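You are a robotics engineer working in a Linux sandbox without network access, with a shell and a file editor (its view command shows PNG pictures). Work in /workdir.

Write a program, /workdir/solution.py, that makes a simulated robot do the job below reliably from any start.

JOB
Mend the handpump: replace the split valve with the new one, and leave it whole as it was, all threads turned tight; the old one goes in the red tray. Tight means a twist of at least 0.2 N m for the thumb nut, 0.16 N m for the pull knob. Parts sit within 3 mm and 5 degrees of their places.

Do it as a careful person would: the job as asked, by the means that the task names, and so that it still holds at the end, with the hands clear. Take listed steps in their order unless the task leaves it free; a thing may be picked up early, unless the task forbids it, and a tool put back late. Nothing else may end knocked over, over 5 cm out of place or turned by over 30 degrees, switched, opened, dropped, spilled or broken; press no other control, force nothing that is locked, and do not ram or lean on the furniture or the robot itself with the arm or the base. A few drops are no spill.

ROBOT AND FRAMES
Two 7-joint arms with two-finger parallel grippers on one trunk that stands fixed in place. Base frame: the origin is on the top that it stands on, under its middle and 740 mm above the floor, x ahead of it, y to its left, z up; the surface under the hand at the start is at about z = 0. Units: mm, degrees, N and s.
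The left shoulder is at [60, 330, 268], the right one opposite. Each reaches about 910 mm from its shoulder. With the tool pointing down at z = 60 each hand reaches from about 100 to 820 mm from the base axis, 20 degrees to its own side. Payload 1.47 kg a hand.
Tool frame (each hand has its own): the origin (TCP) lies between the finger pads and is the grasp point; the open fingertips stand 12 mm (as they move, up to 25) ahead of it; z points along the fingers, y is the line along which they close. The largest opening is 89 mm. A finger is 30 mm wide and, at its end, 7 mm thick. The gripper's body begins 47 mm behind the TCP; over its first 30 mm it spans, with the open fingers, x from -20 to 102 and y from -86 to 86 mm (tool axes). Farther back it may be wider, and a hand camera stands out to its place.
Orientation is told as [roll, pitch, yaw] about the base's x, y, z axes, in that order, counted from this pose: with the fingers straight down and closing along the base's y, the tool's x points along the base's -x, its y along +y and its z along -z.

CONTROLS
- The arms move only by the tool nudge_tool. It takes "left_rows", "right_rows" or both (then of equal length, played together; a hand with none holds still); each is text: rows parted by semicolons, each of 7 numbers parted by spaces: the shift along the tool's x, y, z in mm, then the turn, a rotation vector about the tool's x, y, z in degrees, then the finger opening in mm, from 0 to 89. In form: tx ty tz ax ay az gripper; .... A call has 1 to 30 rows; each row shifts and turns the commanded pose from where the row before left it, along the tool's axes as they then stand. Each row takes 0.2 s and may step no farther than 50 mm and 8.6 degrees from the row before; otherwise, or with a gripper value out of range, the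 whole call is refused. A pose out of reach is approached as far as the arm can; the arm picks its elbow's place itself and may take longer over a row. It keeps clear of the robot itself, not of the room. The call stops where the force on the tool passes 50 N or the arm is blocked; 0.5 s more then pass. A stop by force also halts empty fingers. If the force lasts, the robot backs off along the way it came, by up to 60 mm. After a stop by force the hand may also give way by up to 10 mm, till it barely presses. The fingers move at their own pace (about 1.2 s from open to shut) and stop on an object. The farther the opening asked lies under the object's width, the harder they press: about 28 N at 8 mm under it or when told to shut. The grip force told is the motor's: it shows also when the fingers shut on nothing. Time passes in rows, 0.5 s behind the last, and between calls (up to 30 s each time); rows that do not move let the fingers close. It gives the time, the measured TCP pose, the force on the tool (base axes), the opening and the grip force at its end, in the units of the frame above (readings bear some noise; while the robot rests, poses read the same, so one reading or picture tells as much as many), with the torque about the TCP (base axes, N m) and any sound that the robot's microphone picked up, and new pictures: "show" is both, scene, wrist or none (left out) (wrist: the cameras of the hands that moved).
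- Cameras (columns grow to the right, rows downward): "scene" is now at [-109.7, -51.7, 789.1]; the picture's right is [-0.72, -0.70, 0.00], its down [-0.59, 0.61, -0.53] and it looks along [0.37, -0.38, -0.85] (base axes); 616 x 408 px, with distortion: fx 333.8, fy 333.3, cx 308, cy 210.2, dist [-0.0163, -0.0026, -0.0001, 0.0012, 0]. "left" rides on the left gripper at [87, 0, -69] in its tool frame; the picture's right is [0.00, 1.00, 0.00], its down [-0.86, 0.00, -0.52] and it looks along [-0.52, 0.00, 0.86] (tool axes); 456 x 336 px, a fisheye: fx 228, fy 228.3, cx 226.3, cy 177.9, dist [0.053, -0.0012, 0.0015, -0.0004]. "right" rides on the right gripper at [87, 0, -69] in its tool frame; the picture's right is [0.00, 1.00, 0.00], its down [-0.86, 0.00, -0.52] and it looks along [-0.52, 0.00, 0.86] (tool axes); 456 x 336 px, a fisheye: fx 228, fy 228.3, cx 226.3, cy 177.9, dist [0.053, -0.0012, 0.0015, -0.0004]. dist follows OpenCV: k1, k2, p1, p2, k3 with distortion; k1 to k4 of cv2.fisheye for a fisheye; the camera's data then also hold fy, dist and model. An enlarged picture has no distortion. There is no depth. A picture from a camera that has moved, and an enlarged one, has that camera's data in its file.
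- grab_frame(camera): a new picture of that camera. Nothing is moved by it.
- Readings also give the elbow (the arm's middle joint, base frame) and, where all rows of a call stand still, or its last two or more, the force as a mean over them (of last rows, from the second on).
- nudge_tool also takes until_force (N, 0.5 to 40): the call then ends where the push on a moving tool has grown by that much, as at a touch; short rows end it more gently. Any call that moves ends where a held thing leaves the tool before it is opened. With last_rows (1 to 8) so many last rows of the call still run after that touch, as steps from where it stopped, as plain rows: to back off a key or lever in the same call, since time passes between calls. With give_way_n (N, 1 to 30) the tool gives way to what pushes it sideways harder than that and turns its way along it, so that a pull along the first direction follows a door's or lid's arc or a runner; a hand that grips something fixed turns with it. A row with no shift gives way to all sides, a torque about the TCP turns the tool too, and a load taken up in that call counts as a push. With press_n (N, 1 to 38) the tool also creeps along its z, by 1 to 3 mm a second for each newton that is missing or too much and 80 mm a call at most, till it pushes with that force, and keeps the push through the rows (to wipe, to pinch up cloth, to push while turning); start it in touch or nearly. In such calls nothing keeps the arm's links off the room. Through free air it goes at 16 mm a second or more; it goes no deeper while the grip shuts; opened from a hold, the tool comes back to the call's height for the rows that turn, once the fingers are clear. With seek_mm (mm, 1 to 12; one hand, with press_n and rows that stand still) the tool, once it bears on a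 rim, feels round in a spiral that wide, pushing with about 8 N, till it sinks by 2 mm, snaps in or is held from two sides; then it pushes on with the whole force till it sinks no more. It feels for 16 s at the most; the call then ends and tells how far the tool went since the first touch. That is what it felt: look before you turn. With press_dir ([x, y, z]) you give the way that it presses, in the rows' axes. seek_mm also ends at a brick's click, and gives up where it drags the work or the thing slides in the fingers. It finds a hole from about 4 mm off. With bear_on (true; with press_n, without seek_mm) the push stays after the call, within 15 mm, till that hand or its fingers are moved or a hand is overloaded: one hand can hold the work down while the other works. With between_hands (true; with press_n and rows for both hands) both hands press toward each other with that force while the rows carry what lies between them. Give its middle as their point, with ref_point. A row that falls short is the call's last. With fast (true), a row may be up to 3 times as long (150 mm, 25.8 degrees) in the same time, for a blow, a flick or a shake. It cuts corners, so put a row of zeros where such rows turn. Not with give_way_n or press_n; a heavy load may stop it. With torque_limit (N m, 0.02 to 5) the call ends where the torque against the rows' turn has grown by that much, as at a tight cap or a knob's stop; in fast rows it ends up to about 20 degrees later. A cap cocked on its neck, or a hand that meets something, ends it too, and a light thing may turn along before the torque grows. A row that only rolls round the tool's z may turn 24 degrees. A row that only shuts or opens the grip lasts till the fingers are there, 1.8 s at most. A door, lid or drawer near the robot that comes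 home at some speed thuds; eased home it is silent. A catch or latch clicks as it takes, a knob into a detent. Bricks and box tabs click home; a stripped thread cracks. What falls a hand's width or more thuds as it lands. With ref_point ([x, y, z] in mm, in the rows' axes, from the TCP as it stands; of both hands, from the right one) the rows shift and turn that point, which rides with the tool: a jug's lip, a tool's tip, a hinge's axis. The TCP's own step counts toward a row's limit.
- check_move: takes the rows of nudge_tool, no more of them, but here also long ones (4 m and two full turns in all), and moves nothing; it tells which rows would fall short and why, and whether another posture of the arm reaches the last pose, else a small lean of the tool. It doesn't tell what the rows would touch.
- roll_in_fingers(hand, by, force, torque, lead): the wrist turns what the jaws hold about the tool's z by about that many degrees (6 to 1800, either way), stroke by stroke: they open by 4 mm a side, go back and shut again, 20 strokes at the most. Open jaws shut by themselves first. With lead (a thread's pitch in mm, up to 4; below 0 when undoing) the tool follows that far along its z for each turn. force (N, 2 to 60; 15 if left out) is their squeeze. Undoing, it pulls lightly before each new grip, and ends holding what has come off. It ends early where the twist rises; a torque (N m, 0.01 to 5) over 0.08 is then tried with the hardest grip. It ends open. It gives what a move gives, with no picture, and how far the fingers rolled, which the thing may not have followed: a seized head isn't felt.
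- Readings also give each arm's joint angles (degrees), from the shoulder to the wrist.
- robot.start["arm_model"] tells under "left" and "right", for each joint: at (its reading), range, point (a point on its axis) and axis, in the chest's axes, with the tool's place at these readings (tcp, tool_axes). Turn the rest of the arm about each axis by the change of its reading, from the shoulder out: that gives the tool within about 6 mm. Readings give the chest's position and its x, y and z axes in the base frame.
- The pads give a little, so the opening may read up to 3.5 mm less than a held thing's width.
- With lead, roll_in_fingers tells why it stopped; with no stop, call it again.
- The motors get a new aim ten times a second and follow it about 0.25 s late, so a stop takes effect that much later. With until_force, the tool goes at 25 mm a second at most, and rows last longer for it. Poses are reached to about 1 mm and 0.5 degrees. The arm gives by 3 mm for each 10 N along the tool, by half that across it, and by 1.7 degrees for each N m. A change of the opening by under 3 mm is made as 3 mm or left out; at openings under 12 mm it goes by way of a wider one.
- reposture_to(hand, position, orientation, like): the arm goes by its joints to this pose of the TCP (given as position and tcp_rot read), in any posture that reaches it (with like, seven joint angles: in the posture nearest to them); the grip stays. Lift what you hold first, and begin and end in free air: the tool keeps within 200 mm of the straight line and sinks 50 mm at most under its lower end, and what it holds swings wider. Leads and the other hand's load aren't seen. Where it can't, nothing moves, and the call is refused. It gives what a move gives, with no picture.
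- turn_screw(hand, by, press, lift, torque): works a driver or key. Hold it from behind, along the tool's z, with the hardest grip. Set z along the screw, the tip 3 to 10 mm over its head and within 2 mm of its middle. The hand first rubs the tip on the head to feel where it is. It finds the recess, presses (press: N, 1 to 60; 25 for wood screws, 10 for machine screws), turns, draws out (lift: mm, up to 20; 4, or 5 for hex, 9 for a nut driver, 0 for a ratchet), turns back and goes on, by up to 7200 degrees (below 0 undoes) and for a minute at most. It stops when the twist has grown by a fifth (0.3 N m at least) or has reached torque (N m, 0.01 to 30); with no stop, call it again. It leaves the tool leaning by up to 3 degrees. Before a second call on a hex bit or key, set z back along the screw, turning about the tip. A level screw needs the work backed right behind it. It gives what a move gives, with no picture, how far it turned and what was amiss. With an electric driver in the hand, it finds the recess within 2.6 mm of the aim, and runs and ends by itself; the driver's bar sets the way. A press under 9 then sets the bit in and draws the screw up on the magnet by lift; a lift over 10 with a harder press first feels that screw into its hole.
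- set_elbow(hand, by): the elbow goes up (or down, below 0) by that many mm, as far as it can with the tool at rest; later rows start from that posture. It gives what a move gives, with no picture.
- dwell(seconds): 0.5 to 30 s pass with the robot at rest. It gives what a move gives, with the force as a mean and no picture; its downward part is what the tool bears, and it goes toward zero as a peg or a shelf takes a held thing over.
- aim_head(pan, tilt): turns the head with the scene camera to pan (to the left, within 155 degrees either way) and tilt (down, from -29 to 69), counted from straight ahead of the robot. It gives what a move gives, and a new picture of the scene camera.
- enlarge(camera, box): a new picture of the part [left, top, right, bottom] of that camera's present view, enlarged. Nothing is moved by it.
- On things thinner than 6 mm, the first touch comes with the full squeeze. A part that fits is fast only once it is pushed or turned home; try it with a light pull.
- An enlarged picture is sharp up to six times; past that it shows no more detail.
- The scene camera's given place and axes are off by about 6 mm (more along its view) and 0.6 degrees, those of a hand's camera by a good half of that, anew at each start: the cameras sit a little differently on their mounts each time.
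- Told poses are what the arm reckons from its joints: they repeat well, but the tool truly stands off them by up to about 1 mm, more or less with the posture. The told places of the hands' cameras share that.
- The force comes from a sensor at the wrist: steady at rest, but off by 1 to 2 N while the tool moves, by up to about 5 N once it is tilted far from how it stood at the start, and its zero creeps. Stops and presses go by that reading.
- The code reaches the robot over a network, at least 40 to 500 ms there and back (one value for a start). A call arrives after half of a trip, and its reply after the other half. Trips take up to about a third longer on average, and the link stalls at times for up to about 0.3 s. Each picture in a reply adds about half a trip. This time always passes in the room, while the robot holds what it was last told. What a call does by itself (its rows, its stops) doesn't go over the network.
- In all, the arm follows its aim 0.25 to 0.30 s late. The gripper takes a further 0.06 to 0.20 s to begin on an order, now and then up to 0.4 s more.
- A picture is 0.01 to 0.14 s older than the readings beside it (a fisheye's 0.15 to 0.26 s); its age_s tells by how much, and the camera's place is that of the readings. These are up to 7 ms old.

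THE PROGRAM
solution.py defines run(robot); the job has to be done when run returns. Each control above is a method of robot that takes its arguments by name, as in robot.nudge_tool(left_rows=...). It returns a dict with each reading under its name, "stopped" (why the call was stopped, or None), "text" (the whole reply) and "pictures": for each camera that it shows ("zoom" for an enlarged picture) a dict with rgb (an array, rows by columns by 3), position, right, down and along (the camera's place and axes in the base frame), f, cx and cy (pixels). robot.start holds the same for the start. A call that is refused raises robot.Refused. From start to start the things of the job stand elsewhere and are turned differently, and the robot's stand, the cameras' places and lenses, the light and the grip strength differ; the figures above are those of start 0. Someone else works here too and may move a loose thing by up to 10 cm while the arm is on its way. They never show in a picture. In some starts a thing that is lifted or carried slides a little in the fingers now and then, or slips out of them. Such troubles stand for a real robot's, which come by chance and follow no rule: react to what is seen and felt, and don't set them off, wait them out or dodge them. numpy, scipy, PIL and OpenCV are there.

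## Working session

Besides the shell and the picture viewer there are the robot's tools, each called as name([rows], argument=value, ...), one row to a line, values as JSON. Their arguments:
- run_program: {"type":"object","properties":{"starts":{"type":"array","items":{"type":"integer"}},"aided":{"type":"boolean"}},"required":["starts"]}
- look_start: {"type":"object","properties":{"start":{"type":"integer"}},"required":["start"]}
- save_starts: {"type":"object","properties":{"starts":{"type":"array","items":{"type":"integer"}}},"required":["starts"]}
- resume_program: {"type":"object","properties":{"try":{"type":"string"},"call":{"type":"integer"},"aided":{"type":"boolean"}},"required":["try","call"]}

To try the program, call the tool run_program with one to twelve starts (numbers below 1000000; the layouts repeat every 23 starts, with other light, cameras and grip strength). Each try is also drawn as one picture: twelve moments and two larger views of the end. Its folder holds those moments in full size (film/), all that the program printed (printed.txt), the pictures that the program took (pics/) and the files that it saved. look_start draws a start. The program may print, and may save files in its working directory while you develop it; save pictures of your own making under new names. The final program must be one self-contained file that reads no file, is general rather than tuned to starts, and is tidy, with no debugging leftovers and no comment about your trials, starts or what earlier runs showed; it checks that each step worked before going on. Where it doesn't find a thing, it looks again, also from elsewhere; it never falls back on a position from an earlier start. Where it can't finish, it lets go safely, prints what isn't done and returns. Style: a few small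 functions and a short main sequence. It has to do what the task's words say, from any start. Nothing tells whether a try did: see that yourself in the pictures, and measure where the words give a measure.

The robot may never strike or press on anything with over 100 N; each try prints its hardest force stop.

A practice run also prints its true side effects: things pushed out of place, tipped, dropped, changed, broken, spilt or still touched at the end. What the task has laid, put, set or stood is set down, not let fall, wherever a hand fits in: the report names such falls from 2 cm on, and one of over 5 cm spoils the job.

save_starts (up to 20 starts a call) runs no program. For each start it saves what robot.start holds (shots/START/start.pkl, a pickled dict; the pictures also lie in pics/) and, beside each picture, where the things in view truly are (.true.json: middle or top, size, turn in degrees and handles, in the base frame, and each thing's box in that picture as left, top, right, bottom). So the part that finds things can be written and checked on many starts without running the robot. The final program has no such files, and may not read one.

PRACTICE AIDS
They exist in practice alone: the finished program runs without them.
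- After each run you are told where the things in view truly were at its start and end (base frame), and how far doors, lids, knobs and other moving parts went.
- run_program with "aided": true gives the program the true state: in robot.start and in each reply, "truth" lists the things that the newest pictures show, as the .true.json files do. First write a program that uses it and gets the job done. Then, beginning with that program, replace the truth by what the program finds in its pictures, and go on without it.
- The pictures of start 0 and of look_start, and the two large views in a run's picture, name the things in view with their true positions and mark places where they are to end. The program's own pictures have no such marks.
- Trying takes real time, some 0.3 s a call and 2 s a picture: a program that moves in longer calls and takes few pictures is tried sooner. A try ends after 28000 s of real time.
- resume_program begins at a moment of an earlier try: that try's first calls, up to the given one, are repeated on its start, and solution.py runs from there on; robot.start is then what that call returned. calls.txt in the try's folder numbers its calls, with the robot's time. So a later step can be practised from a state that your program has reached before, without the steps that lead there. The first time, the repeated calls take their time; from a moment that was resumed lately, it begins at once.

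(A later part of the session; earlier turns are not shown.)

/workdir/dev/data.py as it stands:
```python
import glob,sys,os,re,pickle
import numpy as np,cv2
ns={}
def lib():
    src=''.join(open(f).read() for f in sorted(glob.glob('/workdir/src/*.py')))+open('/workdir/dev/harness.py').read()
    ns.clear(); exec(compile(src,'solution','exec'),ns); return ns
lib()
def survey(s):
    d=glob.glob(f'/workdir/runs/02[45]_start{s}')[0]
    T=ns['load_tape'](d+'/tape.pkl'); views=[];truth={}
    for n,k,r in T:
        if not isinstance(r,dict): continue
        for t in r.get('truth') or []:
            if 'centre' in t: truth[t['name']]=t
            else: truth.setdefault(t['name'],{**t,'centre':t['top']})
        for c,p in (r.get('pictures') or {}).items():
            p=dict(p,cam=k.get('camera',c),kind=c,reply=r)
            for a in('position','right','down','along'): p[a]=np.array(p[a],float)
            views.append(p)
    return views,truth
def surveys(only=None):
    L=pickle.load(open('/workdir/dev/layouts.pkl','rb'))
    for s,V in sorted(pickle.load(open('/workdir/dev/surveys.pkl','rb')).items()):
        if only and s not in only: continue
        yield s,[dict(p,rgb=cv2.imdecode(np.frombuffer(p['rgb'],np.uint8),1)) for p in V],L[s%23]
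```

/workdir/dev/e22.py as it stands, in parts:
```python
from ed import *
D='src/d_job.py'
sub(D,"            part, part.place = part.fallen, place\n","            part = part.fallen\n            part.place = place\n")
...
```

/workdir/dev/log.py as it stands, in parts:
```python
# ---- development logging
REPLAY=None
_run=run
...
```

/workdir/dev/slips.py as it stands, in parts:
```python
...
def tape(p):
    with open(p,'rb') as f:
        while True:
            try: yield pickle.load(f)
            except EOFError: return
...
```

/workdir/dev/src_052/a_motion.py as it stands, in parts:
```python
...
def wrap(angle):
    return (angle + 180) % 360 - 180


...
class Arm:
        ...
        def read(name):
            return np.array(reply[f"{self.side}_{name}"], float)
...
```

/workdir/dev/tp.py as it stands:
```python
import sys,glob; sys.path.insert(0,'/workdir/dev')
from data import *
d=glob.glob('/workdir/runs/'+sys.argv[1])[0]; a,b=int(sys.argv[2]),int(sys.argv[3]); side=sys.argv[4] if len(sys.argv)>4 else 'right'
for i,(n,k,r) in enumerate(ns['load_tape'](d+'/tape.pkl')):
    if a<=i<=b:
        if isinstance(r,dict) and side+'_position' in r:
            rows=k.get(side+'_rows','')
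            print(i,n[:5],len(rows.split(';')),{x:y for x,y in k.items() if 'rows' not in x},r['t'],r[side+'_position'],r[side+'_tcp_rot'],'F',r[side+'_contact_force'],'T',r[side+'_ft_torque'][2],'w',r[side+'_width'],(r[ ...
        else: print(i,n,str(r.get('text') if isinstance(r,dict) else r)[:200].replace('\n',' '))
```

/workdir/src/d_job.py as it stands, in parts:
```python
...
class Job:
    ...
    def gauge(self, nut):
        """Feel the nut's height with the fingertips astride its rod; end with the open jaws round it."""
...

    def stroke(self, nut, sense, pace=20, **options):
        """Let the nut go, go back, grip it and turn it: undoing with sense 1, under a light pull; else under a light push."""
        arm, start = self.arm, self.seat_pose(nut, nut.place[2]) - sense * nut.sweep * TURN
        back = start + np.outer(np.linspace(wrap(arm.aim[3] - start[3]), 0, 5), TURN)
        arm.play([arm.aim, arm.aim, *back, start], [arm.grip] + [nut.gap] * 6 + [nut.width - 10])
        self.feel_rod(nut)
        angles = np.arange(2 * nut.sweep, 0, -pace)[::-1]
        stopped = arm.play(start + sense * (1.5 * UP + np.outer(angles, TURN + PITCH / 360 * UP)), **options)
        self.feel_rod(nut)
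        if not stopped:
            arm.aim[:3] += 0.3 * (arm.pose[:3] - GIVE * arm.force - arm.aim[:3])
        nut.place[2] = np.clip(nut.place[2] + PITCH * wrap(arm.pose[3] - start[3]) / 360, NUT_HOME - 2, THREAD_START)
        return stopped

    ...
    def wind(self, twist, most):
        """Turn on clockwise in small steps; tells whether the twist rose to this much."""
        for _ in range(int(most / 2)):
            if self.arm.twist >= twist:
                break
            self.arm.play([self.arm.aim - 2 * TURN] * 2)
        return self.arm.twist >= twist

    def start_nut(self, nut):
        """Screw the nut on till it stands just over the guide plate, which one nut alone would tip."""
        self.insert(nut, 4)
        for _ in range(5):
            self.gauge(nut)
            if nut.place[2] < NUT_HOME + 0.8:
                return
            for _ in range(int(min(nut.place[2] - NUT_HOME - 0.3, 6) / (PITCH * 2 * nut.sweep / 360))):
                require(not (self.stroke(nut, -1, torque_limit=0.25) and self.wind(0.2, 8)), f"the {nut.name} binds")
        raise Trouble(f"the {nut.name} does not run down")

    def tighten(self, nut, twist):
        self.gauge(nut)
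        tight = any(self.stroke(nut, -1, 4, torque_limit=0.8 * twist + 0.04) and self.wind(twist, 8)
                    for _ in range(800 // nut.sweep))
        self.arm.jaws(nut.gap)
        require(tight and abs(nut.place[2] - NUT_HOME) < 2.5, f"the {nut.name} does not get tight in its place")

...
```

```bash
cd /workdir; python3 dev/tp.py 053_start270 1053 1110 right | cut -c1-230;  python3 dev/tp.py 053_start270 1180 1268 right | cut -c1-230
```

```text
1053 nudge 2 {} 2187.5 [27.4, -213.5, 191.7] [0.0, -2.8, -107.3] F [-0.7, 0.3, -0.2] T -0.01 w 32.9 
1054 nudge 6 {'until_force': 6} 2189.5 [27.0, -213.8, 178.1] [0.0, -2.8, -107.3] F [-0.8, 0.5, 0.1] T 0.0 w 32.9 
1055 nudge 8 {} 2193.2 [27.0, -213.8, 178.9] [0.0, -2.7, -95.5] F [-0.2, 0.4, -0.1] T 0.01 w 25.2 
1056 nudge 6 {'torque_limit': 0.27999999999999997} 2195.2 [27.0, -213.8, 178.8] [0.0, -2.6, -119.3] F [0.0, -1.1, 5.1] T 0.07 w 25.2 
1057 nudge 8 {} 2198.8 [27.1, -213.9, 178.7] [-0.1, -2.7, -95.2] F [-1.8, 0.2, 0.3] T -0.03 w 23.6 
1058 nudge 6 {'torque_limit': 0.27999999999999997} 2200.9 [27.0, -213.8, 178.6] [-0.1, -2.7, -119.4] F [-0.3, -0.1, 2.6] T 0.09 w 23.6 
1059 nudge 8 {} 2204.7 [27.0, -214.1, 178.0] [-0.2, -2.8, -95.5] F [-0.7, 0.4, -0.1] T 0.01 w 25.2 
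1060 nudge 6 {'torque_limit': 0.27999999999999997} 2206.7 [26.9, -214.1, 177.9] [-0.2, -2.8, -119.1] F [-0.5, -0.2, 2.7] T 0.13 w 25.2 
1061 nudge 8 {} 2210.1 [27.0, -214.0, 178.1] [-0.3, -2.9, -95.5] F [-0.8, 0.4, 0.4] T -0.07 w 24.0 
1062 nudge 6 {'torque_limit': 0.27999999999999997} 2212.9 [27.1, -213.7, 178.0] [-0.2, -2.7, -119.1] F [-0.4, 0.0, 2.8] T 0.22 w 23.6 
1063 nudge 8 {} 2216.8 [27.0, -214.0, 178.3] [-0.2, -2.9, -95.6] F [-1.6, 1.0, 0.3] T 0.02 w 25.2 
1064 nudge 6 {'torque_limit': 0.27999999999999997} 2219.2 [27.1, -213.5, 177.5] [-0.1, -2.6, -119.1] F [0.4, 0.6, 2.7] T 0.2 w 23.6 
1065 nudge 8 {} 2223.0 [26.8, -213.9, 178.3] [-0.2, -2.9, -95.4] F [-2.4, 0.7, -0.2] T -0.04 w 25.2 
1066 nudge 6 {'torque_limit': 0.27999999999999997} 2225.4 [27.2, -213.3, 177.4] [-0.1, -2.5, -119.4] F [2.5, 3.6, 0.5] T 0.16 w 23.6 
1067 nudge 8 {} 2229.0 [27.1, -214.0, 178.1] [-0.3, -2.9, -95.7] F [-0.6, 0.8, 0.0] T -0.01 w 25.2 
1068 nudge 6 {'torque_limit': 0.27999999999999997} 2231.4 [27.3, -213.3, 177.3] [-0.2, -2.7, -119.5] F [0.4, 0.6, 2.9] T 0.14 w 23.6 
1069 nudge 8 {} 2235.2 [27.0, -213.5, 178.3] [-0.3, -2.9, -95.4] F [-1.6, 0.4, 0.0] T -0.02 w 25.2 
1070 nudge 6 {'torque_limit': 0.27999999999999997} 2237.7 [27.1, -213.0, 177.6] [-0.2, -2.6, -119.5] F [0.4, 0.8, 3.3] T 0.12 w 23.6 
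1071 nudge 8 {} 2241.5 [27.1, -213.8, 178.1] [-0.3, -2.9, -95.8] F [-0.8, 0.4, 0.0] T -0.03 w 25.2 
1072 nudge 6 {'torque_limit': 0.27999999999999997} 2243.9 [26.8, -214.1, 177.6] [-0.2, -2.7, -119.5] F [-0.4, 0.9, 0.2] T 0.14 w 23.6 
1073 nudge 8 {} 2247.3 [27.1, -213.7, 178.3] [-0.3, -2.8, -95.6] F [-1.3, 0.6, 0.0] T 0.03 w 25.2 
1074 nudge 6 {'torque_limit': 0.27999999999999997} 2249.7 [27.1, -213.5, 177.4] [-0.2, -2.9, -119.7] F [0.7, 0.1, 2.6] T 0.11 w 23.6 
1075 nudge 8 {} 2253.6 [27.1, -213.7, 177.9] [-0.3, -2.9, -95.7] F [-0.7, 0.3, -0.2] T -0.01 w 25.2 
1076 nudge 6 {'torque_limit': 0.27999999999999997} 2256.0 [27.3, -213.1, 177.1] [-0.2, -2.5, -119.8] F [2.7, 3.6, 0.8] T 0.09 w 23.6 
1077 nudge 8 {} 2259.6 [27.0, -214.0, 177.6] [-0.2, -2.9, -95.6] F [0.0, 0.7, 0.2] T -0.01 w 25.2 
1078 nudge 6 {'torque_limit': 0.27999999999999997} 2262.0 [27.0, -213.7, 176.7] [-0.1, -2.7, -119.6] F [-0.3, 0.4, 0.6] T 0.1 w 23.6 
1079 nudge 8 {} 2265.4 [26.9, -213.8, 177.7] [-0.3, -2.9, -95.7] F [-1.6, 0.3, 0.3] T 0.12 w 25.2 
1080 nudge 6 {'torque_limit': 0.27999999999999997} 2267.8 [27.6, -213.2, 177.2] [-0.2, -2.7, -120.0] F [3.1, 3.6, 0.0] T 0.02 w 23.6 
1081 nudge 8 {} 2271.7 [27.1, -213.5, 178.0] [-0.4, -2.8, -95.7] F [-2.1, 0.4, -0.1] T -0.01 w 25.2 
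1082 nudge 6 {'torque_limit': 0.27999999999999997} 2274.1 [27.2, -213.3, 177.1] [-0.2, -2.7, -120.0] F [0.4, 0.3, 2.8] T 0.09 w 23.6 
1083 nudge 8 {} 2277.7 [27.1, -213.9, 177.9] [-0.2, -2.8, -95.8] F [1.8, 0.5, 0.1] T -0.01 w 25.2 
1084 nudge 6 {'torque_limit': 0.27999999999999997} 2280.1 [27.6, -213.1, 176.9] [-0.3, -3.0, -120.0] F [0.4, 0.0, 3.3] T 0.04 w 23.6 
1085 nudge 8 {} 2283.7 [26.8, -213.9, 177.2] [-0.2, -3.0, -95.8] F [0.6, 0.4, 0.0] T -0.06 w 25.2 
1086 nudge 6 {'torque_limit': 0.27999999999999997} 2286.3 [27.0, -213.4, 176.4] [-0.1, -2.9, -120.0] F [-1.0, 1.2, 1.1] T -0.03 w 23.6 
1087 nudge 8 {} 2289.9 [26.9, -214.0, 177.7] [-0.2, -2.9, -95.9] F [-0.8, 0.4, 0.1] T 0.09 w 25.2 
1088 nudge 6 {'torque_limit': 0.27999999999999997} 2291.9 [27.1, -213.7, 177.2] [-0.2, -2.5, -120.1] F [2.8, 2.1, 2.1] T -0.06 w 23.6 
1089 nudge 8 {} 2295.6 [27.1, -213.9, 177.4] [-0.2, -2.8, -96.1] F [0.4, 0.6, -0.2] T -0.05 w 25.2 
1090 nudge 6 {'torque_limit': 0.27999999999999997} 2298.0 [26.9, -213.6, 176.3] [-0.2, -2.7, -120.2] F [0.4, 1.0, 3.5] T -0.01 w 23.6 
1091 nudge 8 {} 2301.8 [27.2, -213.9, 177.6] [-0.4, -2.8, -96.2] F [-0.2, 0.8, -0.1] T -0.09 w 25.2 
1092 nudge 6 {'torque_limit': 0.27999999999999997} 2304.2 [27.3, -213.5, 176.7] [-0.3, -2.8, -120.4] F [0.9, 1.0, 3.1] T 0.03 w 23.6 
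1093 nudge 8 {} 2307.6 [27.2, -213.7, 177.1] [-0.4, -2.9, -96.1] F [-1.9, 0.8, 0.3] T 0.1 w 25.2 
1094 nudge 6 {'torque_limit': 0.27999999999999997} 2310.1 [27.3, -213.5, 176.4] [-0.3, -2.9, -120.4] F [0.4, 0.8, 2.9] T -0.06 w 23.6 
1095 nudge 8 {} 2313.9 [27.0, -213.7, 177.3] [-0.4, -2.9, -96.0] F [-2.0, 0.8, 0.2] T -0.03 w 25.2 
1096 nudge 6 {'torque_limit': 0.27999999999999997} 2315.9 [27.5, -213.0, 176.6] [-0.4, -3.1, -120.4] F [0.0, 0.5, 3.1] T 0.06 w 23.6 
1097 nudge 8 {} 2319.8 [27.0, -213.9, 176.9] [-0.3, -2.8, -96.1] F [-1.8, 0.7, 0.6] T 0.09 w 25.2 
1098 nudge 6 {'torque_limit': 0.27999999999999997} 2321.8 [27.2, -213.6, 176.1] [-0.4, -3.1, -120.2] F [-1.1, 0.5, 0.8] T -0.08 w 23.6 
1099 nudge 8 {} 2325.4 [26.9, -213.7, 177.2] [-0.3, -2.9, -96.4] F [-0.5, 0.6, 0.0] T -0.05 w 25.2 
1100 nudge 6 {'torque_limit': 0.27999999999999997} 2327.8 [27.0, -213.6, 176.3] [-0.3, -3.0, -120.4] F [0.5, 0.8, 3.3] T -0.05 w 23.6 
1101 nudge 8 {} 2331.4 [27.1, -213.8, 177.4] [-0.5, -3.0, -96.5] F [-0.4, 0.4, 0.8] T 0.07 w 25.2 
1102 nudge 6 {'torque_limit': 0.27999999999999997} 2333.4 [27.0, -213.5, 176.6] [-0.4, -2.7, -120.6] F [0.2, 0.8, 2.8] T -0.04 w 23.6 
1103 nudge 8 {} 2337.5 [27.1, -213.9, 177.0] [-0.4, -2.9, -96.3] F [-1.4, 0.6, 0.5] T 0.03 w 25.2 
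1104 nudge 6 {'torque_limit': 0.27999999999999997} 2339.9 [27.0, -213.6, 176.2] [-0.4, -2.7, -120.4] F [-0.3, 0.8, 2.7] T -0.07 w 23.6 
1105 nudge 8 {} 2343.6 [27.1, -213.7, 176.8] [-0.4, -2.9, -96.4] F [-0.1, 0.4, 0.3] T 0.0 w 25.2 
1106 nudge 6 {'torque_limit': 0.27999999999999997} 2346.0 [27.1, -213.3, 176.1] [-0.3, -2.7, -120.6] F [-0.3, 0.3, 3.1] T -0.07 w 23.6 
1107 nudge 8 {} 2349.6 [27.0, -213.9, 176.7] [-0.4, -2.8, -96.1] F [-1.5, 0.6, 0.3] T 0.07 w 25.2 
1108 nudge 6 {'torque_limit': 0.27999999999999997} 2351.6 [27.4, -213.5, 175.8] [-0.4, -2.7, -120.7] F [0.0, 0.5, 2.8] T -0.07 w 23.6 
1109 nudge 8 {} 2355.2 [27.2, -214.2, 176.9] [-0.5, -3.0, -96.4] F [-1.0, 0.4, 0.2] T 0.05 w 25.2 
1110 nudge 6 {'torque_limit': 0.27999999999999997} 2357.7 [27.0, -214.0, 176.3] [-0.4, -3.0, -120.5] F [0.2, 0.6, 3.0] T -0.07 w 24.0 
1180 nudge 6 {'torque_limit': 0.27999999999999997} 2568.0 [27.5, -213.6, 176.1] [-1.1, -3.0, -122.1] F [-0.3, 0.4, 3.1] T -0.07 w 24.4 
1181 nudge 8 {} 2571.4 [27.4, -213.7, 176.6] [-1.1, -2.8, -97.7] F [-1.3, 0.1, 0.1] T 0.06 w 25.2 
1182 nudge 6 {'torque_limit': 0.27999999999999997} 2573.8 [27.6, -213.4, 175.8] [-1.0, -2.9, -121.9] F [-0.8, 0.8, 2.7] T -0.01 w 24.4 
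1183 nudge 8 {} 2577.5 [27.1, -214.0, 176.8] [-1.0, -2.8, -97.6] F [1.4, 0.2, 0.3] T 0.04 w 25.2 
1184 nudge 6 {'torque_limit': 0.27999999999999997} 2579.9 [27.5, -213.3, 176.1] [-0.9, -2.9, -122.2] F [-0.5, 0.2, 2.8] T -0.02 w 24.4 
1185 nudge 8 {} 2583.5 [27.3, -214.0, 177.1] [-1.1, -2.5, -97.8] F [1.7, -0.6, 0.2] T 0.04 w 25.2 
1186 nudge 6 {'torque_limit': 0.27999999999999997} 2585.9 [27.3, -213.5, 176.3] [-1.0, -2.8, -122.2] F [2.8, -1.0, 3.1] T -0.01 w 24.4 
1187 nudge 2 {} 2587.6 [26.7, -213.9, 175.4] [-1.2, -3.3, -122.2] F [-0.4, 0.3, -0.1] T 0.01 w 33.6 
1188 nudge 2 {} 2589.0 [26.7, -213.9, 175.5] [-1.2, -3.3, -122.2] F [-0.4, 0.3, 0.0] T 0.01 w 43.6 
1189 nudge 7 {} 2591.2 [27.4, -214.5, 225.8] [-1.2, -3.3, -122.2] F [-0.4, 0.2, 0.0] T 0.0 w 43.6 
1190 nudge 2 {} 2593.0 [27.2, -214.5, 225.6] [-0.6, -2.9, -122.2] F [-0.6, 0.3, -0.1] T 0.01 w 32.4 
1191 nudge 4 {} 2594.6 [27.8, -213.6, 203.5] [-0.6, -3.1, -108.6] F [-0.5, 0.0, 0.2] T 0.0 w 32.4 
1192 nudge 1 {} 2595.6 [27.6, -214.2, 204.6] [-0.3, -2.6, -107.6] F [-0.6, 0.1, -0.2] T 0.01 w 32.4 
1193 nudge 1 {} 2596.6 [27.6, -214.2, 204.6] [-0.3, -2.6, -107.6] F [-0.5, -0.1, 0.0] T 0.01 w 32.4 
1194 nudge 1 {} 2597.7 [26.6, -213.0, 203.9] [-0.1, -3.2, -107.1] F [-0.2, 0.8, -0.2] T 0.0 w 32.4 
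1195 nudge 2 {} 2599.3 [26.7, -213.0, 203.7] [0.0, -3.0, -107.1] F [-0.7, 0.4, 0.1] T 0.0 w 13.7 
1196 nudge 16 {'until_force': 3} 2602.9 [27.1, -213.3, 188.3] [0.0, -3.0, -107.1] F [-0.5, 0.7, 0.3] T 0.01 w 13.7 stopped in row 14 (right hand): the force on the tool changed by as mu
1197 nudge 5 {'until_force': 3} 2604.5 [27.1, -213.4, 188.3] [0.0, -3.1, -107.1] F [-0.8, 0.2, 0.9] T 0.01 w 13.7 stopped in row 4 (right hand): the force on the tool changed by as muc
1198 nudge 2 {} 2605.7 [27.1, -213.3, 188.3] [0.0, -3.0, -107.1] F [-0.5, -0.1, 2.6] T 0.01 w 13.7 
1199 nudge 2 {} 2607.3 [27.2, -213.6, 191.7] [0.0, -3.0, -107.1] F [-0.9, 0.1, -0.1] T 0.0 w 32.4 
1200 nudge 6 {'until_force': 6} 2609.3 [27.2, -213.4, 178.2] [0.0, -3.0, -107.1] F [-0.8, 0.4, 0.1] T 0.01 w 32.4 
1201 nudge 8 {} 2612.7 [27.2, -213.4, 178.5] [0.0, -3.0, -94.7] F [-1.4, 0.5, 0.2] T 0.1 w 24.8 
1202 nudge 6 {'torque_limit': 0.27999999999999997} 2615.1 [27.3, -213.3, 177.8] [0.0, -2.7, -119.1] F [0.1, 0.5, 2.7] T 0.04 w 24.8 
1203 nudge 8 {} 2618.8 [26.9, -213.7, 178.8] [0.0, -2.9, -95.0] F [-0.6, 0.4, -0.2] T 0.09 w 24.8 
1204 nudge 6 {'torque_limit': 0.27999999999999997} 2621.2 [27.3, -213.3, 178.1] [-0.1, -3.1, -119.0] F [-0.7, 0.4, 2.7] T 0.05 w 24.8 
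1205 nudge 8 {} 2624.8 [26.8, -214.2, 178.4] [0.1, -3.0, -95.0] F [2.3, 0.1, 0.8] T 0.03 w 24.8 
1206 nudge 6 {'torque_limit': 0.27999999999999997} 2627.2 [26.9, -213.5, 177.6] [0.1, -2.8, -119.1] F [-0.8, 0.6, 1.4] T 0.04 w 24.8 
1207 nudge 8 {} 2631.0 [27.0, -213.5, 178.2] [0.0, -3.0, -95.1] F [-0.2, 0.2, 0.3] T -0.02 w 24.8 
1208 nudge 6 {'torque_limit': 0.27999999999999997} 2632.2 [27.0, -213.6, 178.1] [0.0, -3.0, -97.2] F [-0.5, -0.3, 0.5] T -0.05 w 24.8 stopped in row 3 (right hand): the torque grew by the amount asked; th
1209 nudge 2 {} 2633.4 [27.0, -213.5, 178.1] [0.0, -3.0, -98.7] F [-0.4, 0.4, 0.2] T 0.29 w 25.2 
1210 nudge 2 {} 2634.6 [27.0, -213.5, 178.1] [0.0, -3.0, -100.4] F [-0.7, 0.7, 0.2] T 0.22 w 25.2 
1211 nudge 2 {} 2635.8 [27.0, -213.6, 178.0] [0.0, -3.0, -102.7] F [-0.7, 0.5, 0.0] T 0.25 w 25.2 
1212 nudge 2 {} 2637.1 [27.0, -213.6, 178.0] [-0.1, -3.0, -104.8] F [-0.2, 0.3, 0.1] T 0.21 w 25.2 
1213 nudge 8 {} 2640.6 [27.1, -213.5, 178.7] [-0.1, -3.0, -94.9] F [-1.4, 0.4, 0.5] T 0.05 w 24.8 
1214 nudge 6 {'torque_limit': 0.27999999999999997} 2641.8 [27.1, -213.5, 178.6] [-0.1, -3.0, -96.0] F [-1.1, 0.1, 0.6] T -0.04 w 24.8 stopped in row 2 (right hand): the torque grew by the amount asked; th
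1215 nudge 2 {} 2643.0 [27.1, -213.5, 178.5] [-0.1, -3.0, -97.4] F [-0.5, 0.7, 0.2] T 0.31 w 24.8 
1216 nudge 2 {} 2644.6 [27.1, -213.5, 178.5] [-0.1, -3.0, -98.0] F [-0.6, 0.3, 0.0] T 0.01 w 33.1 
1217 nudge 2 {} 2646.2 [27.1, -213.5, 178.5] [-0.1, -3.0, -98.0] F [-0.7, 0.3, 0.1] T 0.01 w 43.2 
1218 nudge 7 {} 2648.4 [27.0, -213.7, 229.0] [-0.1, -3.0, -98.0] F [-0.9, 0.3, 0.1] T 0.01 w 43.2 
1219 nudge 2 {} 2649.8 [26.9, -213.7, 228.8] [-0.1, -3.0, -98.0] F [-0.9, 0.3, 0.2] T 0.01 w 33.1 
1220 check_move every row is in reach
1221 nudge 11 {} 2653.1 [100.3, -140.3, 268.6] [0.0, 0.0, -135.1] F [-1.0, 0.3, 0.1] T 0.0 w 33.1 
1222 nudge 9 {'until_force': 6} 2656.7 [100.3, -140.1, 204.2] [0.1, 0.1, -135.0] F [-0.8, 0.2, 0.5] T 0.01 w 33.1 
1223 nudge 1 {} 2657.8 [100.2, -140.2, 204.0] [0.1, 0.1, -135.0] F [-0.8, 0.2, 0.2] T 0.01 w 33.1 
1224 nudge 2 {} 2659.3 [100.2, -140.2, 203.9] [0.1, 0.1, -135.0] F [-0.9, 0.4, 0.2] T 0.01 w 13.9 
1225 nudge 16 {'until_force': 3} 2663.2 [100.1, -139.7, 187.8] [0.1, 0.1, -135.0] F [-0.8, 0.1, 0.2] T 0.0 w 13.9 stopped in row 15 (right hand): the force on the tool changed by as mu
1226 nudge 5 {'until_force': 3} 2664.8 [100.1, -139.8, 187.8] [0.1, 0.1, -135.0] F [-1.3, 0.0, 0.8] T 0.01 w 13.9 stopped in row 4 (right hand): the force on the tool changed by as muc
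1227 nudge 2 {} 2666.0 [100.1, -139.7, 187.7] [0.1, 0.1, -135.0] F [-1.4, -0.5, 2.9] T 0.0 w 13.9 
1228 nudge 2 {} 2667.6 [100.2, -140.3, 191.5] [-0.5, -0.4, -135.0] F [-0.8, 0.4, 0.3] T 0.01 w 33.1 
1229 nudge 6 {'until_force': 6} 2669.6 [100.8, -140.7, 177.8] [-0.4, -0.4, -135.0] F [-0.9, 0.3, 0.5] T 0.0 w 32.9 
1230 nudge 8 {} 2672.8 [100.7, -140.4, 177.6] [-0.7, 0.0, -95.1] F [-0.5, 0.2, 0.4] T 0.0 w 25.2 
1231 nudge 20 {'torque_limit': 0.27999999999999997} 2675.6 [100.2, -140.5, 176.8] [-0.1, 0.0, -119.1] F [-1.6, -0.2, 1.6] T 0.01 w 23.6 stopped in row 8 (right hand): the torque grew by the amount asked; th
1232 nudge 2 {} 2676.8 [100.3, -140.4, 176.8] [-0.1, 0.0, -120.4] F [-0.2, 1.0, 0.5] T 0.43 w 23.6 
1233 nudge 2 {} 2678.4 [100.3, -140.4, 176.8] [-0.1, 0.0, -121.0] F [-0.8, 0.5, 0.3] T 0.0 w 32.9 
1234 nudge 2 {} 2679.8 [100.3, -140.5, 176.7] [-0.2, 0.0, -121.0] F [-0.7, 0.5, 0.0] T 0.0 w 42.8 
1235 nudge 7 {} 2682.1 [100.4, -140.2, 227.7] [-0.2, 0.1, -121.0] F [-0.9, 0.4, 0.4] T 0.0 w 42.8 
1236 nudge 2 {} 2683.7 [100.7, -140.1, 226.6] [-0.1, 0.0, -121.0] F [-0.9, 0.5, 0.2] T 0.0 w 32.9 
1237 check_move every row is in reach
1238 nudge 10 {} 2686.8 [27.1, -213.6, 267.0] [0.1, -3.0, -107.1] F [-0.7, 0.6, 0.4] T 0.01 w 32.9 
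1239 nudge 9 {'until_force': 6} 2690.3 [27.5, -213.5, 203.7] [0.1, -3.0, -107.2] F [-0.8, 0.4, 0.7] T 0.01 w 32.9 
1240 nudge 1 {} 2691.3 [27.6, -213.5, 203.8] [0.1, -3.0, -107.2] F [-0.5, 0.5, 0.4] T 0.01 w 32.9 
1241 nudge 1 {} 2692.3 [27.6, -213.5, 203.8] [0.1, -3.0, -107.2] F [-0.5, 0.5, 0.5] T 0.01 w 32.9 
1242 nudge 1 {} 2693.3 [26.7, -213.9, 203.8] [0.1, -3.0, -107.2] F [-0.6, 0.6, 0.3] T 0.01 w 32.9 
1243 nudge 1 {} 2694.3 [26.8, -213.8, 203.8] [0.1, -3.0, -107.2] F [-0.6, 0.3, 0.5] T 0.01 w 32.9 
1244 nudge 2 {} 2696.0 [26.8, -213.8, 203.9] [-0.1, -2.9, -106.9] F [-0.7, 0.3, 0.3] T 0.01 w 13.9 
1245 nudge 16 {'until_force': 3} 2699.7 [26.5, -213.8, 188.3] [-0.1, -2.9, -106.9] F [-0.8, 0.8, 0.7] T 0.01 w 13.9 stopped in row 15 (right hand): the force on the tool changed by as mu
1246 nudge 5 {'until_force': 3} 2701.1 [26.6, -213.5, 188.3] [-0.1, -2.9, -106.9] F [-0.6, 0.5, 0.4] T 0.01 w 13.9 stopped in row 3 (right hand): the force on the tool changed by as muc
1247 nudge 2 {} 2702.3 [26.6, -213.4, 188.2] [-0.1, -2.9, -106.9] F [-1.0, 0.0, 2.8] T 0.01 w 13.9 
1248 nudge 2 {} 2704.2 [26.7, -213.7, 191.7] [-0.3, -3.3, -106.9] F [-0.9, 0.5, 0.3] T 0.01 w 32.9 
1249 nudge 6 {'until_force': 6} 2706.2 [27.0, -213.3, 177.2] [-0.3, -3.3, -106.9] F [-0.7, 0.4, 0.3] T 0.01 w 32.9 
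1250 nudge 8 {} 2709.3 [27.0, -213.4, 178.6] [0.0, -2.9, -95.0] F [-0.3, 0.6, 0.3] T 0.1 w 24.8 
1251 nudge 6 {'torque_limit': 0.27999999999999997} 2711.8 [27.0, -213.5, 177.6] [0.1, -3.1, -118.9] F [-1.2, 0.3, 3.2] T 0.07 w 24.8 
1252 nudge 8 {} 2715.4 [27.0, -213.4, 178.4] [-0.1, -3.2, -94.8] F [-1.9, 0.8, 0.2] T 0.11 w 24.4 
1253 nudge 6 {'torque_limit': 0.27999999999999997} 2717.8 [27.3, -213.3, 177.6] [0.0, -3.0, -119.0] F [-0.2, 0.7, 3.5] T 0.09 w 25.2 
1254 nudge 8 {} 2721.2 [27.1, -213.3, 178.5] [-0.1, -3.2, -94.8] F [-1.6, 0.8, 0.7] T 0.11 w 24.4 
1255 nudge 6 {'torque_limit': 0.27999999999999997} 2723.6 [27.2, -213.0, 177.3] [-0.1, -3.1, -118.9] F [-0.9, 0.6, 3.2] T 0.11 w 25.2 
1256 nudge 8 {} 2727.4 [27.1, -213.6, 178.6] [-0.2, -3.2, -94.9] F [-0.9, 0.4, 0.4] T 0.15 w 24.4 
1257 nudge 6 {'torque_limit': 0.27999999999999997} 2729.9 [27.2, -213.4, 177.7] [-0.3, -3.4, -119.0] F [-0.8, 0.3, 2.9] T 0.05 w 25.2 
1258 nudge 8 {} 2733.7 [27.0, -213.7, 178.8] [-0.3, -3.1, -94.7] F [-1.2, 0.5, 0.5] T 0.12 w 24.4 
1259 nudge 6 {'torque_limit': 0.27999999999999997} 2736.1 [27.2, -213.5, 177.8] [-0.3, -3.2, -118.9] F [-0.9, 0.5, 3.4] T 0.13 w 25.2 
1260 nudge 8 {} 2739.9 [27.1, -213.5, 178.3] [-0.2, -3.2, -94.9] F [-0.7, -0.1, 0.3] T 0.13 w 24.0 
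1261 nudge 6 {'torque_limit': 0.27999999999999997} 2742.3 [27.1, -213.6, 177.6] [-0.2, -3.0, -119.0] F [1.2, 2.1, 2.9] T 0.12 w 25.2 
1262 nudge 8 {} 2746.0 [27.1, -213.5, 178.3] [-0.3, -3.0, -95.2] F [0.7, 0.0, 0.7] T 0.1 w 24.0 
1263 nudge 6 {'torque_limit': 0.27999999999999997} 2748.4 [27.3, -213.3, 177.5] [-0.3, -3.0, -119.0] F [-0.5, 0.5, 3.1] T 0.17 w 25.2 
1264 nudge 8 {} 2752.0 [26.8, -214.1, 178.9] [-0.2, -3.1, -95.2] F [1.4, 0.5, 1.2] T 0.16 w 23.6 
1265 nudge 6 {'torque_limit': 0.27999999999999997} 2753.2 [26.7, -214.2, 178.8] [-0.1, -3.2, -96.3] F [-1.0, -0.1, 0.7] T 0.08 w 23.6 stopped in row 2 (right hand): the torque grew by the amount asked; th
1266 nudge 2 {} 2754.4 [26.7, -214.1, 178.8] [-0.1, -3.2, -97.6] F [-0.9, 0.7, 0.7] T 0.33 w 23.6 
1267 nudge 2 {} 2756.0 [26.7, -214.2, 178.7] [0.1, -2.8, -98.3] F [-0.9, 0.8, 0.5] T 0.0 w 32.9 
1268 nudge 2 {} 2757.6 [26.7, -214.2, 178.7] [0.1, -2.8, -98.3] F [-0.8, 0.5, 0.5] T 0.0 w 42.8 
```

```bash
cd /workdir; cat dev/harness.py; cat dev/data.py | head -40; ls dev; cat dev/tz.py
```

```text
# ==== development harness ====
import pickle, time, os
class Tape:
    """records every call; can replay the first N calls of an earlier tape"""
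    def __init__(s, robot, replay=None):
        s._r=robot; s.log=[]; s.old=[]; s.last_truth=[]; s.t=0
        s.Refused=getattr(robot,'Refused',Exception)
        if replay:
            path,n=replay
            s.old=load_tape(path); s.old=s.old if n is None else s.old[:n+1]
            s.start=s.old[0][2]
        else: s.start=dict(robot.start)
        s.f=open('tape.pkl','wb') if robot is not None else None
        s._keep('start',{},s.start)
    def _keep(s,name,k,r):
        s.log.append(name)
        if isinstance(r,dict):
            s.t=r.get('t',s.t)
            if r.get('truth') is not None: s.last_truth=r['truth']
        if s.f:
            if isinstance(r,dict) and r.get('pictures'):
                r=dict(r); r['pictures']={c:{**p,'rgb':cv2.imencode('.png',p['rgb'])[1].tobytes()} for c,p in r['pictures'].items()}
            pickle.dump((name,k,r),s.f); s.f.flush()
    def __getattr__(s,name):
        def call(**k):
            i=len(s.log)
            if i<len(s.old):
                n,k0,r=s.old[i]
                if n!=name: raise SystemError(f'replay differs at call {i}: {n} vs {name}')
            else:
                if s._r is None: raise EOFError('tape ended')
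                try: r=getattr(s._r,name)(**k)
                except s._r.Refused as e: r='refused:'+str(e)
            s._keep(name,k,r)
            if isinstance(r,str): raise s.Refused(r)
            return r
        return call
def load_tape(path):
    out=[]
    with open(path,'rb') as f:
        while True:
            try: n,k,r=pickle.load(f)
            except EOFError: return out
            if isinstance(r,dict) and r.get('pictures'):
                for p in r['pictures'].values(): p['rgb']=cv2.imdecode(np.frombuffer(p['rgb'],np.uint8),1)
            out.append((n,k,r))
import glob,sys,os,re,pickle
import numpy as np,cv2
ns={}
def lib():
    src=''.join(open(f).read() for f in sorted(glob.glob('/workdir/src/*.py')))+open('/workdir/dev/harness.py').read()
    ns.clear(); exec(compile(src,'solution','exec'),ns); return ns
lib()
def survey(s):
    d=glob.glob(f'/workdir/runs/02[45]_start{s}')[0]
    T=ns['load_tape'](d+'/tape.pkl'); views=[];truth={}
    for n,k,r in T:
        if not isinstance(r,dict): continue
        for t in r.get('truth') or []:
            if 'centre' in t: truth[t['name']]=t
            else: truth.setdefault(t['name'],{**t,'centre':t['top']})
        for c,p in (r.get('pictures') or {}).items():
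            p=dict(p,cam=k.get('camera',c),kind=c,reply=r)
            for a in('position','right','down','along'): p[a]=np.array(p[a],float)
            views.append(p)
    return views,truth
def surveys(only=None):
    L=pickle.load(open('/workdir/dev/layouts.pkl','rb'))
    for s,V in sorted(pickle.load(open('/workdir/dev/surveys.pkl','rb')).items()):
        if only and s not in only: continue
        yield s,[dict(p,rgb=cv2.imdecode(np.frombuffer(p['rgb'],np.uint8),1)) for p in V],L[s%23]
allow.py
base.py
benches.pkl
c1.py
c10.py
c11.py
c12.py
c13.py
c14.py
c15.py
c16.py
c17.py
c18.py
c19.py
c2.py
c20.py
c21.py
c22.py
c23.py
c24.py
c25.py
c26.py
c27.py
c28.py
c3.py
c30.py
c31.py
c4.py
c5.py
c6.py
c7.py
c8.py
c9.py
data.py
e1.py
e10.py
e11.py
e12.py
e13.py
e14.py
e15.py
e16.py
e17.py
e18.py
e19.py
e2.py
e20.py
e21.py
e22.py
e23.py
e3.py
e4.py
e5.py
e6.py
e7.py
e8.py
e9.py
ed.py
harness.py
heads.pkl
layouts.pkl
log.py
maps.pkl
mkx6.sh
mock.py
moved.py
nutviews.pkl
pic.py
replay.py
slips.py
solution_028.py
src_027
src_028
src_037
src_039
src_043
src_047
src_049
src_050
src_052
surveys.pkl
tp.py
tr.py
tz.py
valveviews.pkl
x1.py
x2.py
x3.py
x4.py
x5.py
x6.py
x7.py
import sys,glob,pickle,re,numpy as np
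for d in sorted(sum((glob.glob('/workdir/runs/'+p) for p in sys.argv[1:]),[])):
    T=[]
    with open(d+'/tape.pkl','rb') as f:
        while True:
            try: n,k,r=pickle.load(f)
            except EOFError: break
            if isinstance(r,dict): r.pop('pictures',None)
            T.append((n,k,r))
    log=open(d+'/log.txt').read(); side=re.search(r'pump (left|right)',log).group(1)
    out=[]
    for m in re.finditer(r'#(\d+)  wind \((0\.\d+), \d+\) True ([-\d.]+)',log):
        i=int(m.group(1)); w0=T[i][2][side+'_width']
        zs=[]
        for n,k,r in T[i+1:i+6]:
            if isinstance(r,dict) and side+'_width' in r and r[side+'_width']>w0+5: zs.append(r[side+'_ft_torque'][2])
        out.append('%s:%.2f(z%+.2f)'%(m.group(2),float(m.group(3)),np.mean(zs[:2]) if zs else 9))
    print(d[-12:],side[0],*out)
```

```bash
cd /workdir; for d in runs/04[79]_* runs/05*; do echo -n "$(basename $d) "; grep -m1 "pump \(left\|right\)" $d/log.txt | sed 's/.*\] \[(/[(/' | cut -c1-44 | tr '\n' ' '; awk '/wind \(0.12/{f=1} f&&/stroke/{n++} f&&/gauge/{printf "%d ",n; n=0} END{print n}' $d/log.txt; done
```

```text
047_start100 [([180], 0), ([180], 0), ([-90], 0), ([-147, 0 2 1 1
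047_start101 [([180], 0), ([0], 0), ([-90], 0), ([-33, -1 0 2 2 2
047_start102 [([180], 0), ([180], 0), ([-90], 0), ([-147, 0 2 1 1
047_start103 [([0], 0), ([0], 0), ([90], 0), ([33, -33, 1 0 1 1 1
047_start92 [([180], 0), ([0], 0), ([-90], 0), ([-33, -1 0 1 1 2
047_start93 [([180], 0), ([180], 0), ([-90], 0), ([147,  0 1 2 1
047_start94 [([0], 0), ([0], 0), ([-90, 90], 0), ([-33,  0 3 1 2
047_start95 [([180], 0), ([180], 0), ([-90, 90], 0), ([- 0 1 1 1
047_start96 [([180], 0), ([180], 0), ([-90], 0), ([-147, 2 4 1 2
047_start97 [([180], 0), ([0], 0), ([-90], 0), ([-33, -1 0 2 1 1
047_start98 [([180], 0), ([180], 0), ([-90, 90], 0), ([- 0 4 1 1
047_start99 [([180], 0), ([0], 0), ([-90], 0), ([-33, -1 0 3 1 1
049_start104 [([0], 0), ([0], 0), ([-90, 90], 0), ([-33,  1 2 1 1
049_start105 [([0], 0), ([0], 0), ([90, -90], 0), ([33, - 0 2 1 1
049_start106 [([180], 0), ([180], 0), ([-90], 0), ([-33,  0 2 1 1
049_start107 [([180], 0), ([180], 0), ([-90, 90], 0), ([- 0 3 1 1
049_start108 [([180], 0), ([180], 0), ([-90], 0), ([-147, 1 7 1 1
049_start109 [([180], 0), ([-153], -3), ([90, -90], 0), ( 0 1 1 1
049_start110 [([0], 0), ([0], 0), ([90, -90], 0), ([33, - 0 4 1 2
049_start111 [([180], 0), ([180], 0), ([-90, 90], 0), ([- 1 2 1 1
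049_start112 [([0], 0), ([0], 0), ([90, -90], 0), ([33, - 
049_start113 [([0], 0), ([0], 0), ([-90, 90], 0), ([-33,  0 3 1 1
049_start114 [([0], 0), ([0], 0), ([90, -90], 0), ([33, - 0 4 6 1
049_start115 [([180], 0), ([0], 0), ([-90], 0), ([-33, -1 0 4 1 1
050_start116 [([180], 0), ([180], 0), ([-90], 0), ([147,  0 2 1 1
050_start117 [([0], 0), ([0], 0), ([-90, 90], 0), ([-33,  0 3 1 1
050_start118 [([180], 0), ([180], 0), ([-90, 90], 0), ([- 0 3 1 1
050_start119 [([180], 0), ([180], 0), ([-90], 0), ([-147, 0 4 1 1
050_start120 [([180], 0), ([0], 0), ([-90], 0), ([-33, -1 1 2 2 1
050_start121 [([180], 0), ([180], 0), ([-90, 90], 0), ([- 0 3 1 1
050_start122 [([180], 0), ([0], 0), ([-90], 0), ([-33, -1 1 2 2 1
050_start123 [([180], 0), ([180], 0), ([-90], 0), ([-147, 1 6 1 1
050_start124 [([180], 0), ([0], 0), ([-90], 0), ([-33, -1 0 1 1 1
050_start125 [([180], 0), ([180], 0), ([-90], 0), ([-147, 1 3 1 2
050_start126 [([180], 0), ([180], 0), ([-90, 90], 0), ([- 1 2 2 1
050_start132 [([180], 0), ([-153], -3), ([90, -90], 0), ( 3 72 22 1 2
051_start132 052_start128 [([0], 0), ([0], 0), ([90, -90], 0), ([33, - 0 3 1 2
052_start129 [([180], 0), ([180], 0), ([-90], 0), ([-33,  1 3 1 2
052_start155 [([180], 0), ([-152], -3), ([90, -90], 0), ( 0 9 1 1
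052_start178 [([180], 0), ([-156], -3), ([90, -90], 0), ( 0 6 1 2
052_start201 [([180], 0), ([-152], -3), ([90, -90], 0), ( 0 9 1 1
052_start224 [([180], 0), ([-152], -3), ([90, -90], 0), ( 0 7 1 1
053_start236 [([180], 0), ([180], 0), ([-90, 90], 0), ([- 0 5 1 1
053_start245 [([180], 0), ([180], 0), ([-90, 90], 0), ([- 0 5 1 1
053_start247 [([180], 0), ([-152], -3), ([90, -90], 0), ( 0 9 1 66 66 66 66 66 66 66 66
053_start270 [([180], 0), ([-152], -3), ([90, -90], 0), ( 0 66 5 1 8
053_start293 [([180], 0), ([-152], -3), ([-90, 90], 0), ( 0 13 1 1
053_start316 [([180], 0), ([-152], -3), ([90, -90], 0), ( 0 8 1 1grep: runs/051_start132/log.txt: No such file or directory
awk: fatal: cannot open file `runs/051_start132/log.txt' for reading: No such file or directory
```

```bash
cd /workdir; cat runs/050_start132/printed.txt | tail; awk '/wind \(0.12/{f=1} f' runs/050_start132/log.txt | cut -c1-130 | head -120 | awk 'NR<30 || NR%4==0'; cat > dev/gf.py <<'E'
import sys,glob,pickle,re,numpy as np
for d in sorted(sum((glob.glob('/workdir/runs/'+p) for p in sys.argv[1:]),[])):
    try: log=open(d+'/log.txt').read(); side=re.search(r'pump (left|right)',log).group(1)
    except Exception: continue
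    F=[]
    with open(d+'/tape.pkl','rb') as f:
        while True:
            try: n,k,r=pickle.load(f)
            except EOFError: break
            if isinstance(r,dict) and 23<r.get(side+'_width',0)<26 and r[side+'_finger_force']>5: F.append(r[side+'_finger_force'])
    print(d[-12:],round(np.median(F),1),end='; ')
E
python3 dev/gf.py '049*' '05*'
```

```text
put in the new valve: the valve is held the wrong way round
tighten the second nut: the second thumb nut does not get tight in its place
The pump is mended.
sim 3069 real 3712 calls 1324
2267.0 #1004  wind (0.12, 8) False 0.04 -164.6
2273.4 #1006   stroke -1 147.4 yaw 22 F [ 0.1 -0.2  0.7] T -0.23 w 23.6 STOP
2278.7 #1010  wind (0.12, 8) False 0.0 -119.9
2283.9 #1012   stroke -1 147.4 yaw 39 F [-0.4 -0.7  0.3] T -0.24 w 25.2 STOP
2289.2 #1016  wind (0.12, 8) False 0.03 -103.1
2293.9 #1018   stroke -1 147.4 yaw 40 F [ 0.3 -1.1  0.1] T -0.22 w 25.2 STOP
2295.2 #1019  wind (0.12, 8) True 0.15 -96.6
2309.8 #1026  travel [  27.5 -213.5  204.1 -107.8   -3. ] J [ 98. -82.   2. 169.   4.  95.  27.]
2321.7 #1033   feel 184.1 3 True 188.8 F [ 0.3 -0.4  0.3]
2326.8 #1036  gauge second thumb nut 0.4 188.3
2333.3 #1038   stroke -1 147.3 yaw -11 F [ 0.5 -1.2  2.5] T 0.04 w 25.2 
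2340.6 #1040   stroke -1 147.2 yaw -11 F [ 1.3 -1.1  1.8] T 0.11 w 24.0 
2346.7 #1042   stroke -1 147.2 yaw -11 F [ 0.8 -1.   3.3] T 0.16 w 23.6 
2352.8 #1044   stroke -1 147.1 yaw -11 F [-2.4 -3.   3.2] T 0.13 w 23.6 
2359.3 #1046   stroke -1 147.0 yaw -11 F [ 0.6 -2.3  3.4] T 0.07 w 23.6 
2365.2 #1048   stroke -1 146.9 yaw -11 F [-0.7 -0.3  2.6] T 0.01 w 23.6 
2371.6 #1050   stroke -1 146.9 yaw -11 F [-2.5  1.6  1.7] T 0.02 w 23.6 
2377.7 #1052   stroke -1 146.8 yaw -11 F [0.3 0.  2.3] T 0.02 w 23.6 
2383.9 #1054   stroke -1 146.7 yaw -11 F [-1.9  1.3  2.4] T 0.04 w 23.6 
2390.2 #1056   stroke -1 146.6 yaw -11 F [0.5 0.1 2.9] T 0.01 w 23.6 
2396.5 #1058   stroke -1 146.6 yaw -11 F [-2.   1.4  1.6] T 0.01 w 23.6 
2402.8 #1060   stroke -1 146.5 yaw -11 F [ 1.  -1.1  2.6] T -0.07 w 23.6 
2409.0 #1062   stroke -1 146.4 yaw -11 F [ 0.6 -0.1  0.4] T 0.06 w 23.6 
2415.6 #1064   stroke -1 146.3 yaw -12 F [-3.1  3.2 -0.3] T -0.02 w 23.6 
2422.1 #1066   stroke -1 146.2 yaw -12 F [3.  0.3 2.7] T -0.06 w 23.6 
2428.3 #1068   stroke -1 146.2 yaw -12 F [ 0.9 -0.7  2.5] T -0.06 w 23.6 
2434.4 #1070   stroke -1 146.1 yaw -12 F [ 1.8 -0.6  2.3] T -0.16 w 23.6 
2440.3 #1072   stroke -1 146.0 yaw -12 F [ 0.1 -0.7  2.8] T 0.01 w 23.6 
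2446.5 #1074   stroke -1 145.9 yaw -12 F [ 0.7 -0.2  2.3] T -0.06 w 23.6 
2465.2 #1080   stroke -1 145.7 yaw -12 F [-2.   1.6  1.6] T -0.15 w 23.6 
2490.4 #1088   stroke -1 145.4 yaw -12 F [ 0.3 -0.1  0.2] T -0.14 w 23.6 
2515.4 #1096   stroke -1 145.0 yaw -12 F [ 1.  -0.7  2.7] T -0.12 w 24.0 
2540.3 #1104   stroke -1 145.0 yaw -13 F [ 0.9 -0.6  2.6] T -0.12 w 24.0 
2565.1 #1112   stroke -1 145.0 yaw -13 F [-1.1  1.7  2.9] T -0.16 w 24.0 
2590.0 #1120   stroke -1 145.0 yaw -13 F [-0.1 -1.2  2.6] T -0.13 w 24.0 
2614.1 #1128   stroke -1 145.0 yaw -13 F [-2.5  2.6  0.2] T -0.15 w 24.0 
2639.0 #1136   stroke -1 145.0 yaw -13 F [ 0.4 -0.6  2.9] T -0.12 w 24.0 
2663.6 #1144   stroke -1 145.0 yaw -13 F [-2.5  0.6  2.2] T -0.11 w 24.0 
2688.4 #1152   stroke -1 145.0 yaw -13 F [3.4 1.1 2.3] T -0.13 w 24.0 
2712.7 #1160   stroke -1 145.0 yaw -13 F [ 1.2 -0.3  2.6] T -0.11 w 24.0 
2737.1 #1168   stroke -1 145.0 yaw -14 F [ 0.9 -0.7  2.9] T -0.12 w 24.0 
2762.3 #1176   stroke -1 145.0 yaw -14 F [0.5 0.2 2.4] T -0.09 w 24.0 
2799.2 #1194  gauge second thumb nut 0.1 188.3
2823.0 #1202   stroke -1 146.9 yaw 9 F [ 0.2 -0.3  0.1] T -0.19 w 25.2 STOP
2844.9 #1214  wind (0.3, 8) False 0.11 -104.8
2866.5 #1224   stroke -1 146.7 yaw 11 F [ 0.8 -0.3  0. ] T -0.18 w 24.8 STOP
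2889.7 #1234   stroke -1 146.6 yaw 10 F [0.2 0.  0. ] T -0.18 w 24.8 STOP
2914.0 #1244   stroke -1 146.3 yaw -11 F [ 1.5 -0.1  2.3] T 0.02 w 25.2 
2937.0 #1254   stroke -1 146.2 yaw -11 F [2.5 1.1 2.5] T 0.02 w 25.2 
2957.8 #1266  wind (0.3, 8) False 0.22 -105.1
2974.3 #1275  wind (0.3, 8) True 0.31 -98.3
3012.3 #1294   stroke -1 147.3 yaw 14 F [ 0.  -0.5  1. ] T -0.14 w 23.6 STOP
049_start104 26.2; 049_start105 26.4; 049_start106 26.4; 049_start107 26.5; 049_start108 25.5; 049_start109 25.9; 049_start110 23.2; 049_start111 26.0; 049_start112 26.8; 049_start113 26.4; 049_start114 26.1; 049_start115 26.0; 050_start116 26.1; 050_start117 25.6; 050_start118 24.6; 050_start119 25.7; 050_start120 26.4; 050_start121 26.1; 050_start122 25.4; 050_start123 25.9; 050_start124 25.4; 050_start125 26.0; 050_start126 26.2; 050_start132 26.2; 052_start128 26.2; 052_start129 24.8; 052_start155 26.1; 052_start178 25.8; 052_start201 25.6; 052_start224 25.7; 053_start236 26.5; 053_start245 26.1; 053_start247 25.8; 053_start270 26.0; 053_start293 25.9; 053_start316 25.0; 
```

```bash
cd /workdir; python3 - <<'E'
p='src/d_job.py'; s=open(p).read()
def sub(a,b):
    global s
    assert s.count(a)==1,a
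    s=s.replace(a,b)
sub('''    def stroke(self, nut, sense, pace=20, **options):
        """Let the nut go, go back, grip it and turn it: undoing with sense 1, under a light pull; else under a light push."""
''','''    def stroke(self, nut, sense, pace=20, limit=None):
        """Regrip the nut and turn it, undoing with sense 1; tells whether the twist rose to the limit."""
''')
sub('''        angles = np.arange(2 * nut.sweep, 0, -pace)[::-1]
''','''        angles = np.arange(2 * nut.sweep, 0, -pace)[::-1]
        options = {"torque_limit": max(limit - arm.twist, 0.1)} if limit else {}
''')
sub("for _ in range(int(most / 2)):","for _ in range(round(most / 2)):")
sub("self.stroke(nut, -1, torque_limit=0.25)","self.stroke(nut, -1, limit=0.25)")
sub('''    def tighten(self, nut, twist):
        self.gauge(nut)
        tight = any(self.stroke(nut, -1, 4, torque_limit=0.8 * twist + 0.04) and self.wind(twist, 8)
                    for _ in range(800 // nut.sweep))
''','''    def bear_on(self, nut, twist):
        """One stroke toward the twist. Jaws that slide off a corner of the nut bear on its next flat within 30 degrees."""
        stopped = self.stroke(nut, -1, 4, 0.8 * twist + 0.04)
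        turned = wrap(self.pump.yaw + nut.grips[0] + nut.sweep - self.arm.aim[3])
        return self.wind(twist, max(8 * stopped, 30 - turned))

    def tighten(self, nut, twist):
        self.gauge(nut)
        tight = any(self.bear_on(nut, twist) for _ in range(400 // nut.sweep))
''')
open(p,'w').write(s)
E
sed -i "s/^_hook(Job,'wind',.*/_hook(Job,'wind',lambda s,r,*a:_p(' wind',(a[0],round(a[1])),r,float(s.arm.twist),float(s.arm.pose[3]),'F',s.arm.force) if a[1]>0 or r else 0)/" dev/log.py
(cd dev; python3 mock.py | tail -3); sed -n '1118,1124p' runs/053_start247/calls.txt | cut -c1-150
sed "s#^REPLAY=None#REPLAY=('/workdir/runs/053_start247/tape.pkl',1120)#" dev/log.py > dev/log_r.py; ./mk2.sh dev/log_r.py; cat dev/replay.py
```

```text
The pump is mended.
481 {'first thumb nut': 147.0, 'second thumb nut': 147.0}
1118 2552.8 s nudge_tool
1119 2554.6 s nudge_tool
1120 2556.7 s nudge_tool
1121 2560.2 s nudge_tool
1122 2562.5 s nudge_tool
1123 2566.1 s nudge_tool
1124 2568.3 s nudge_tool
import sys,glob; sys.path.insert(0,'/workdir/dev')
import numpy as np
def replay(d,n=None,src=None):
    ns={}; code=open(f'/workdir/runs/{d}/solution.py').read().split('# ---- development logging')[0] if src is None else src
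    exec(compile(code,'solution','exec'),ns)
    tape=ns['Tape'](None,(f'/workdir/runs/{d}/tape.pkl',n)); job=ns['Job'](tape); return ns,tape,job
```

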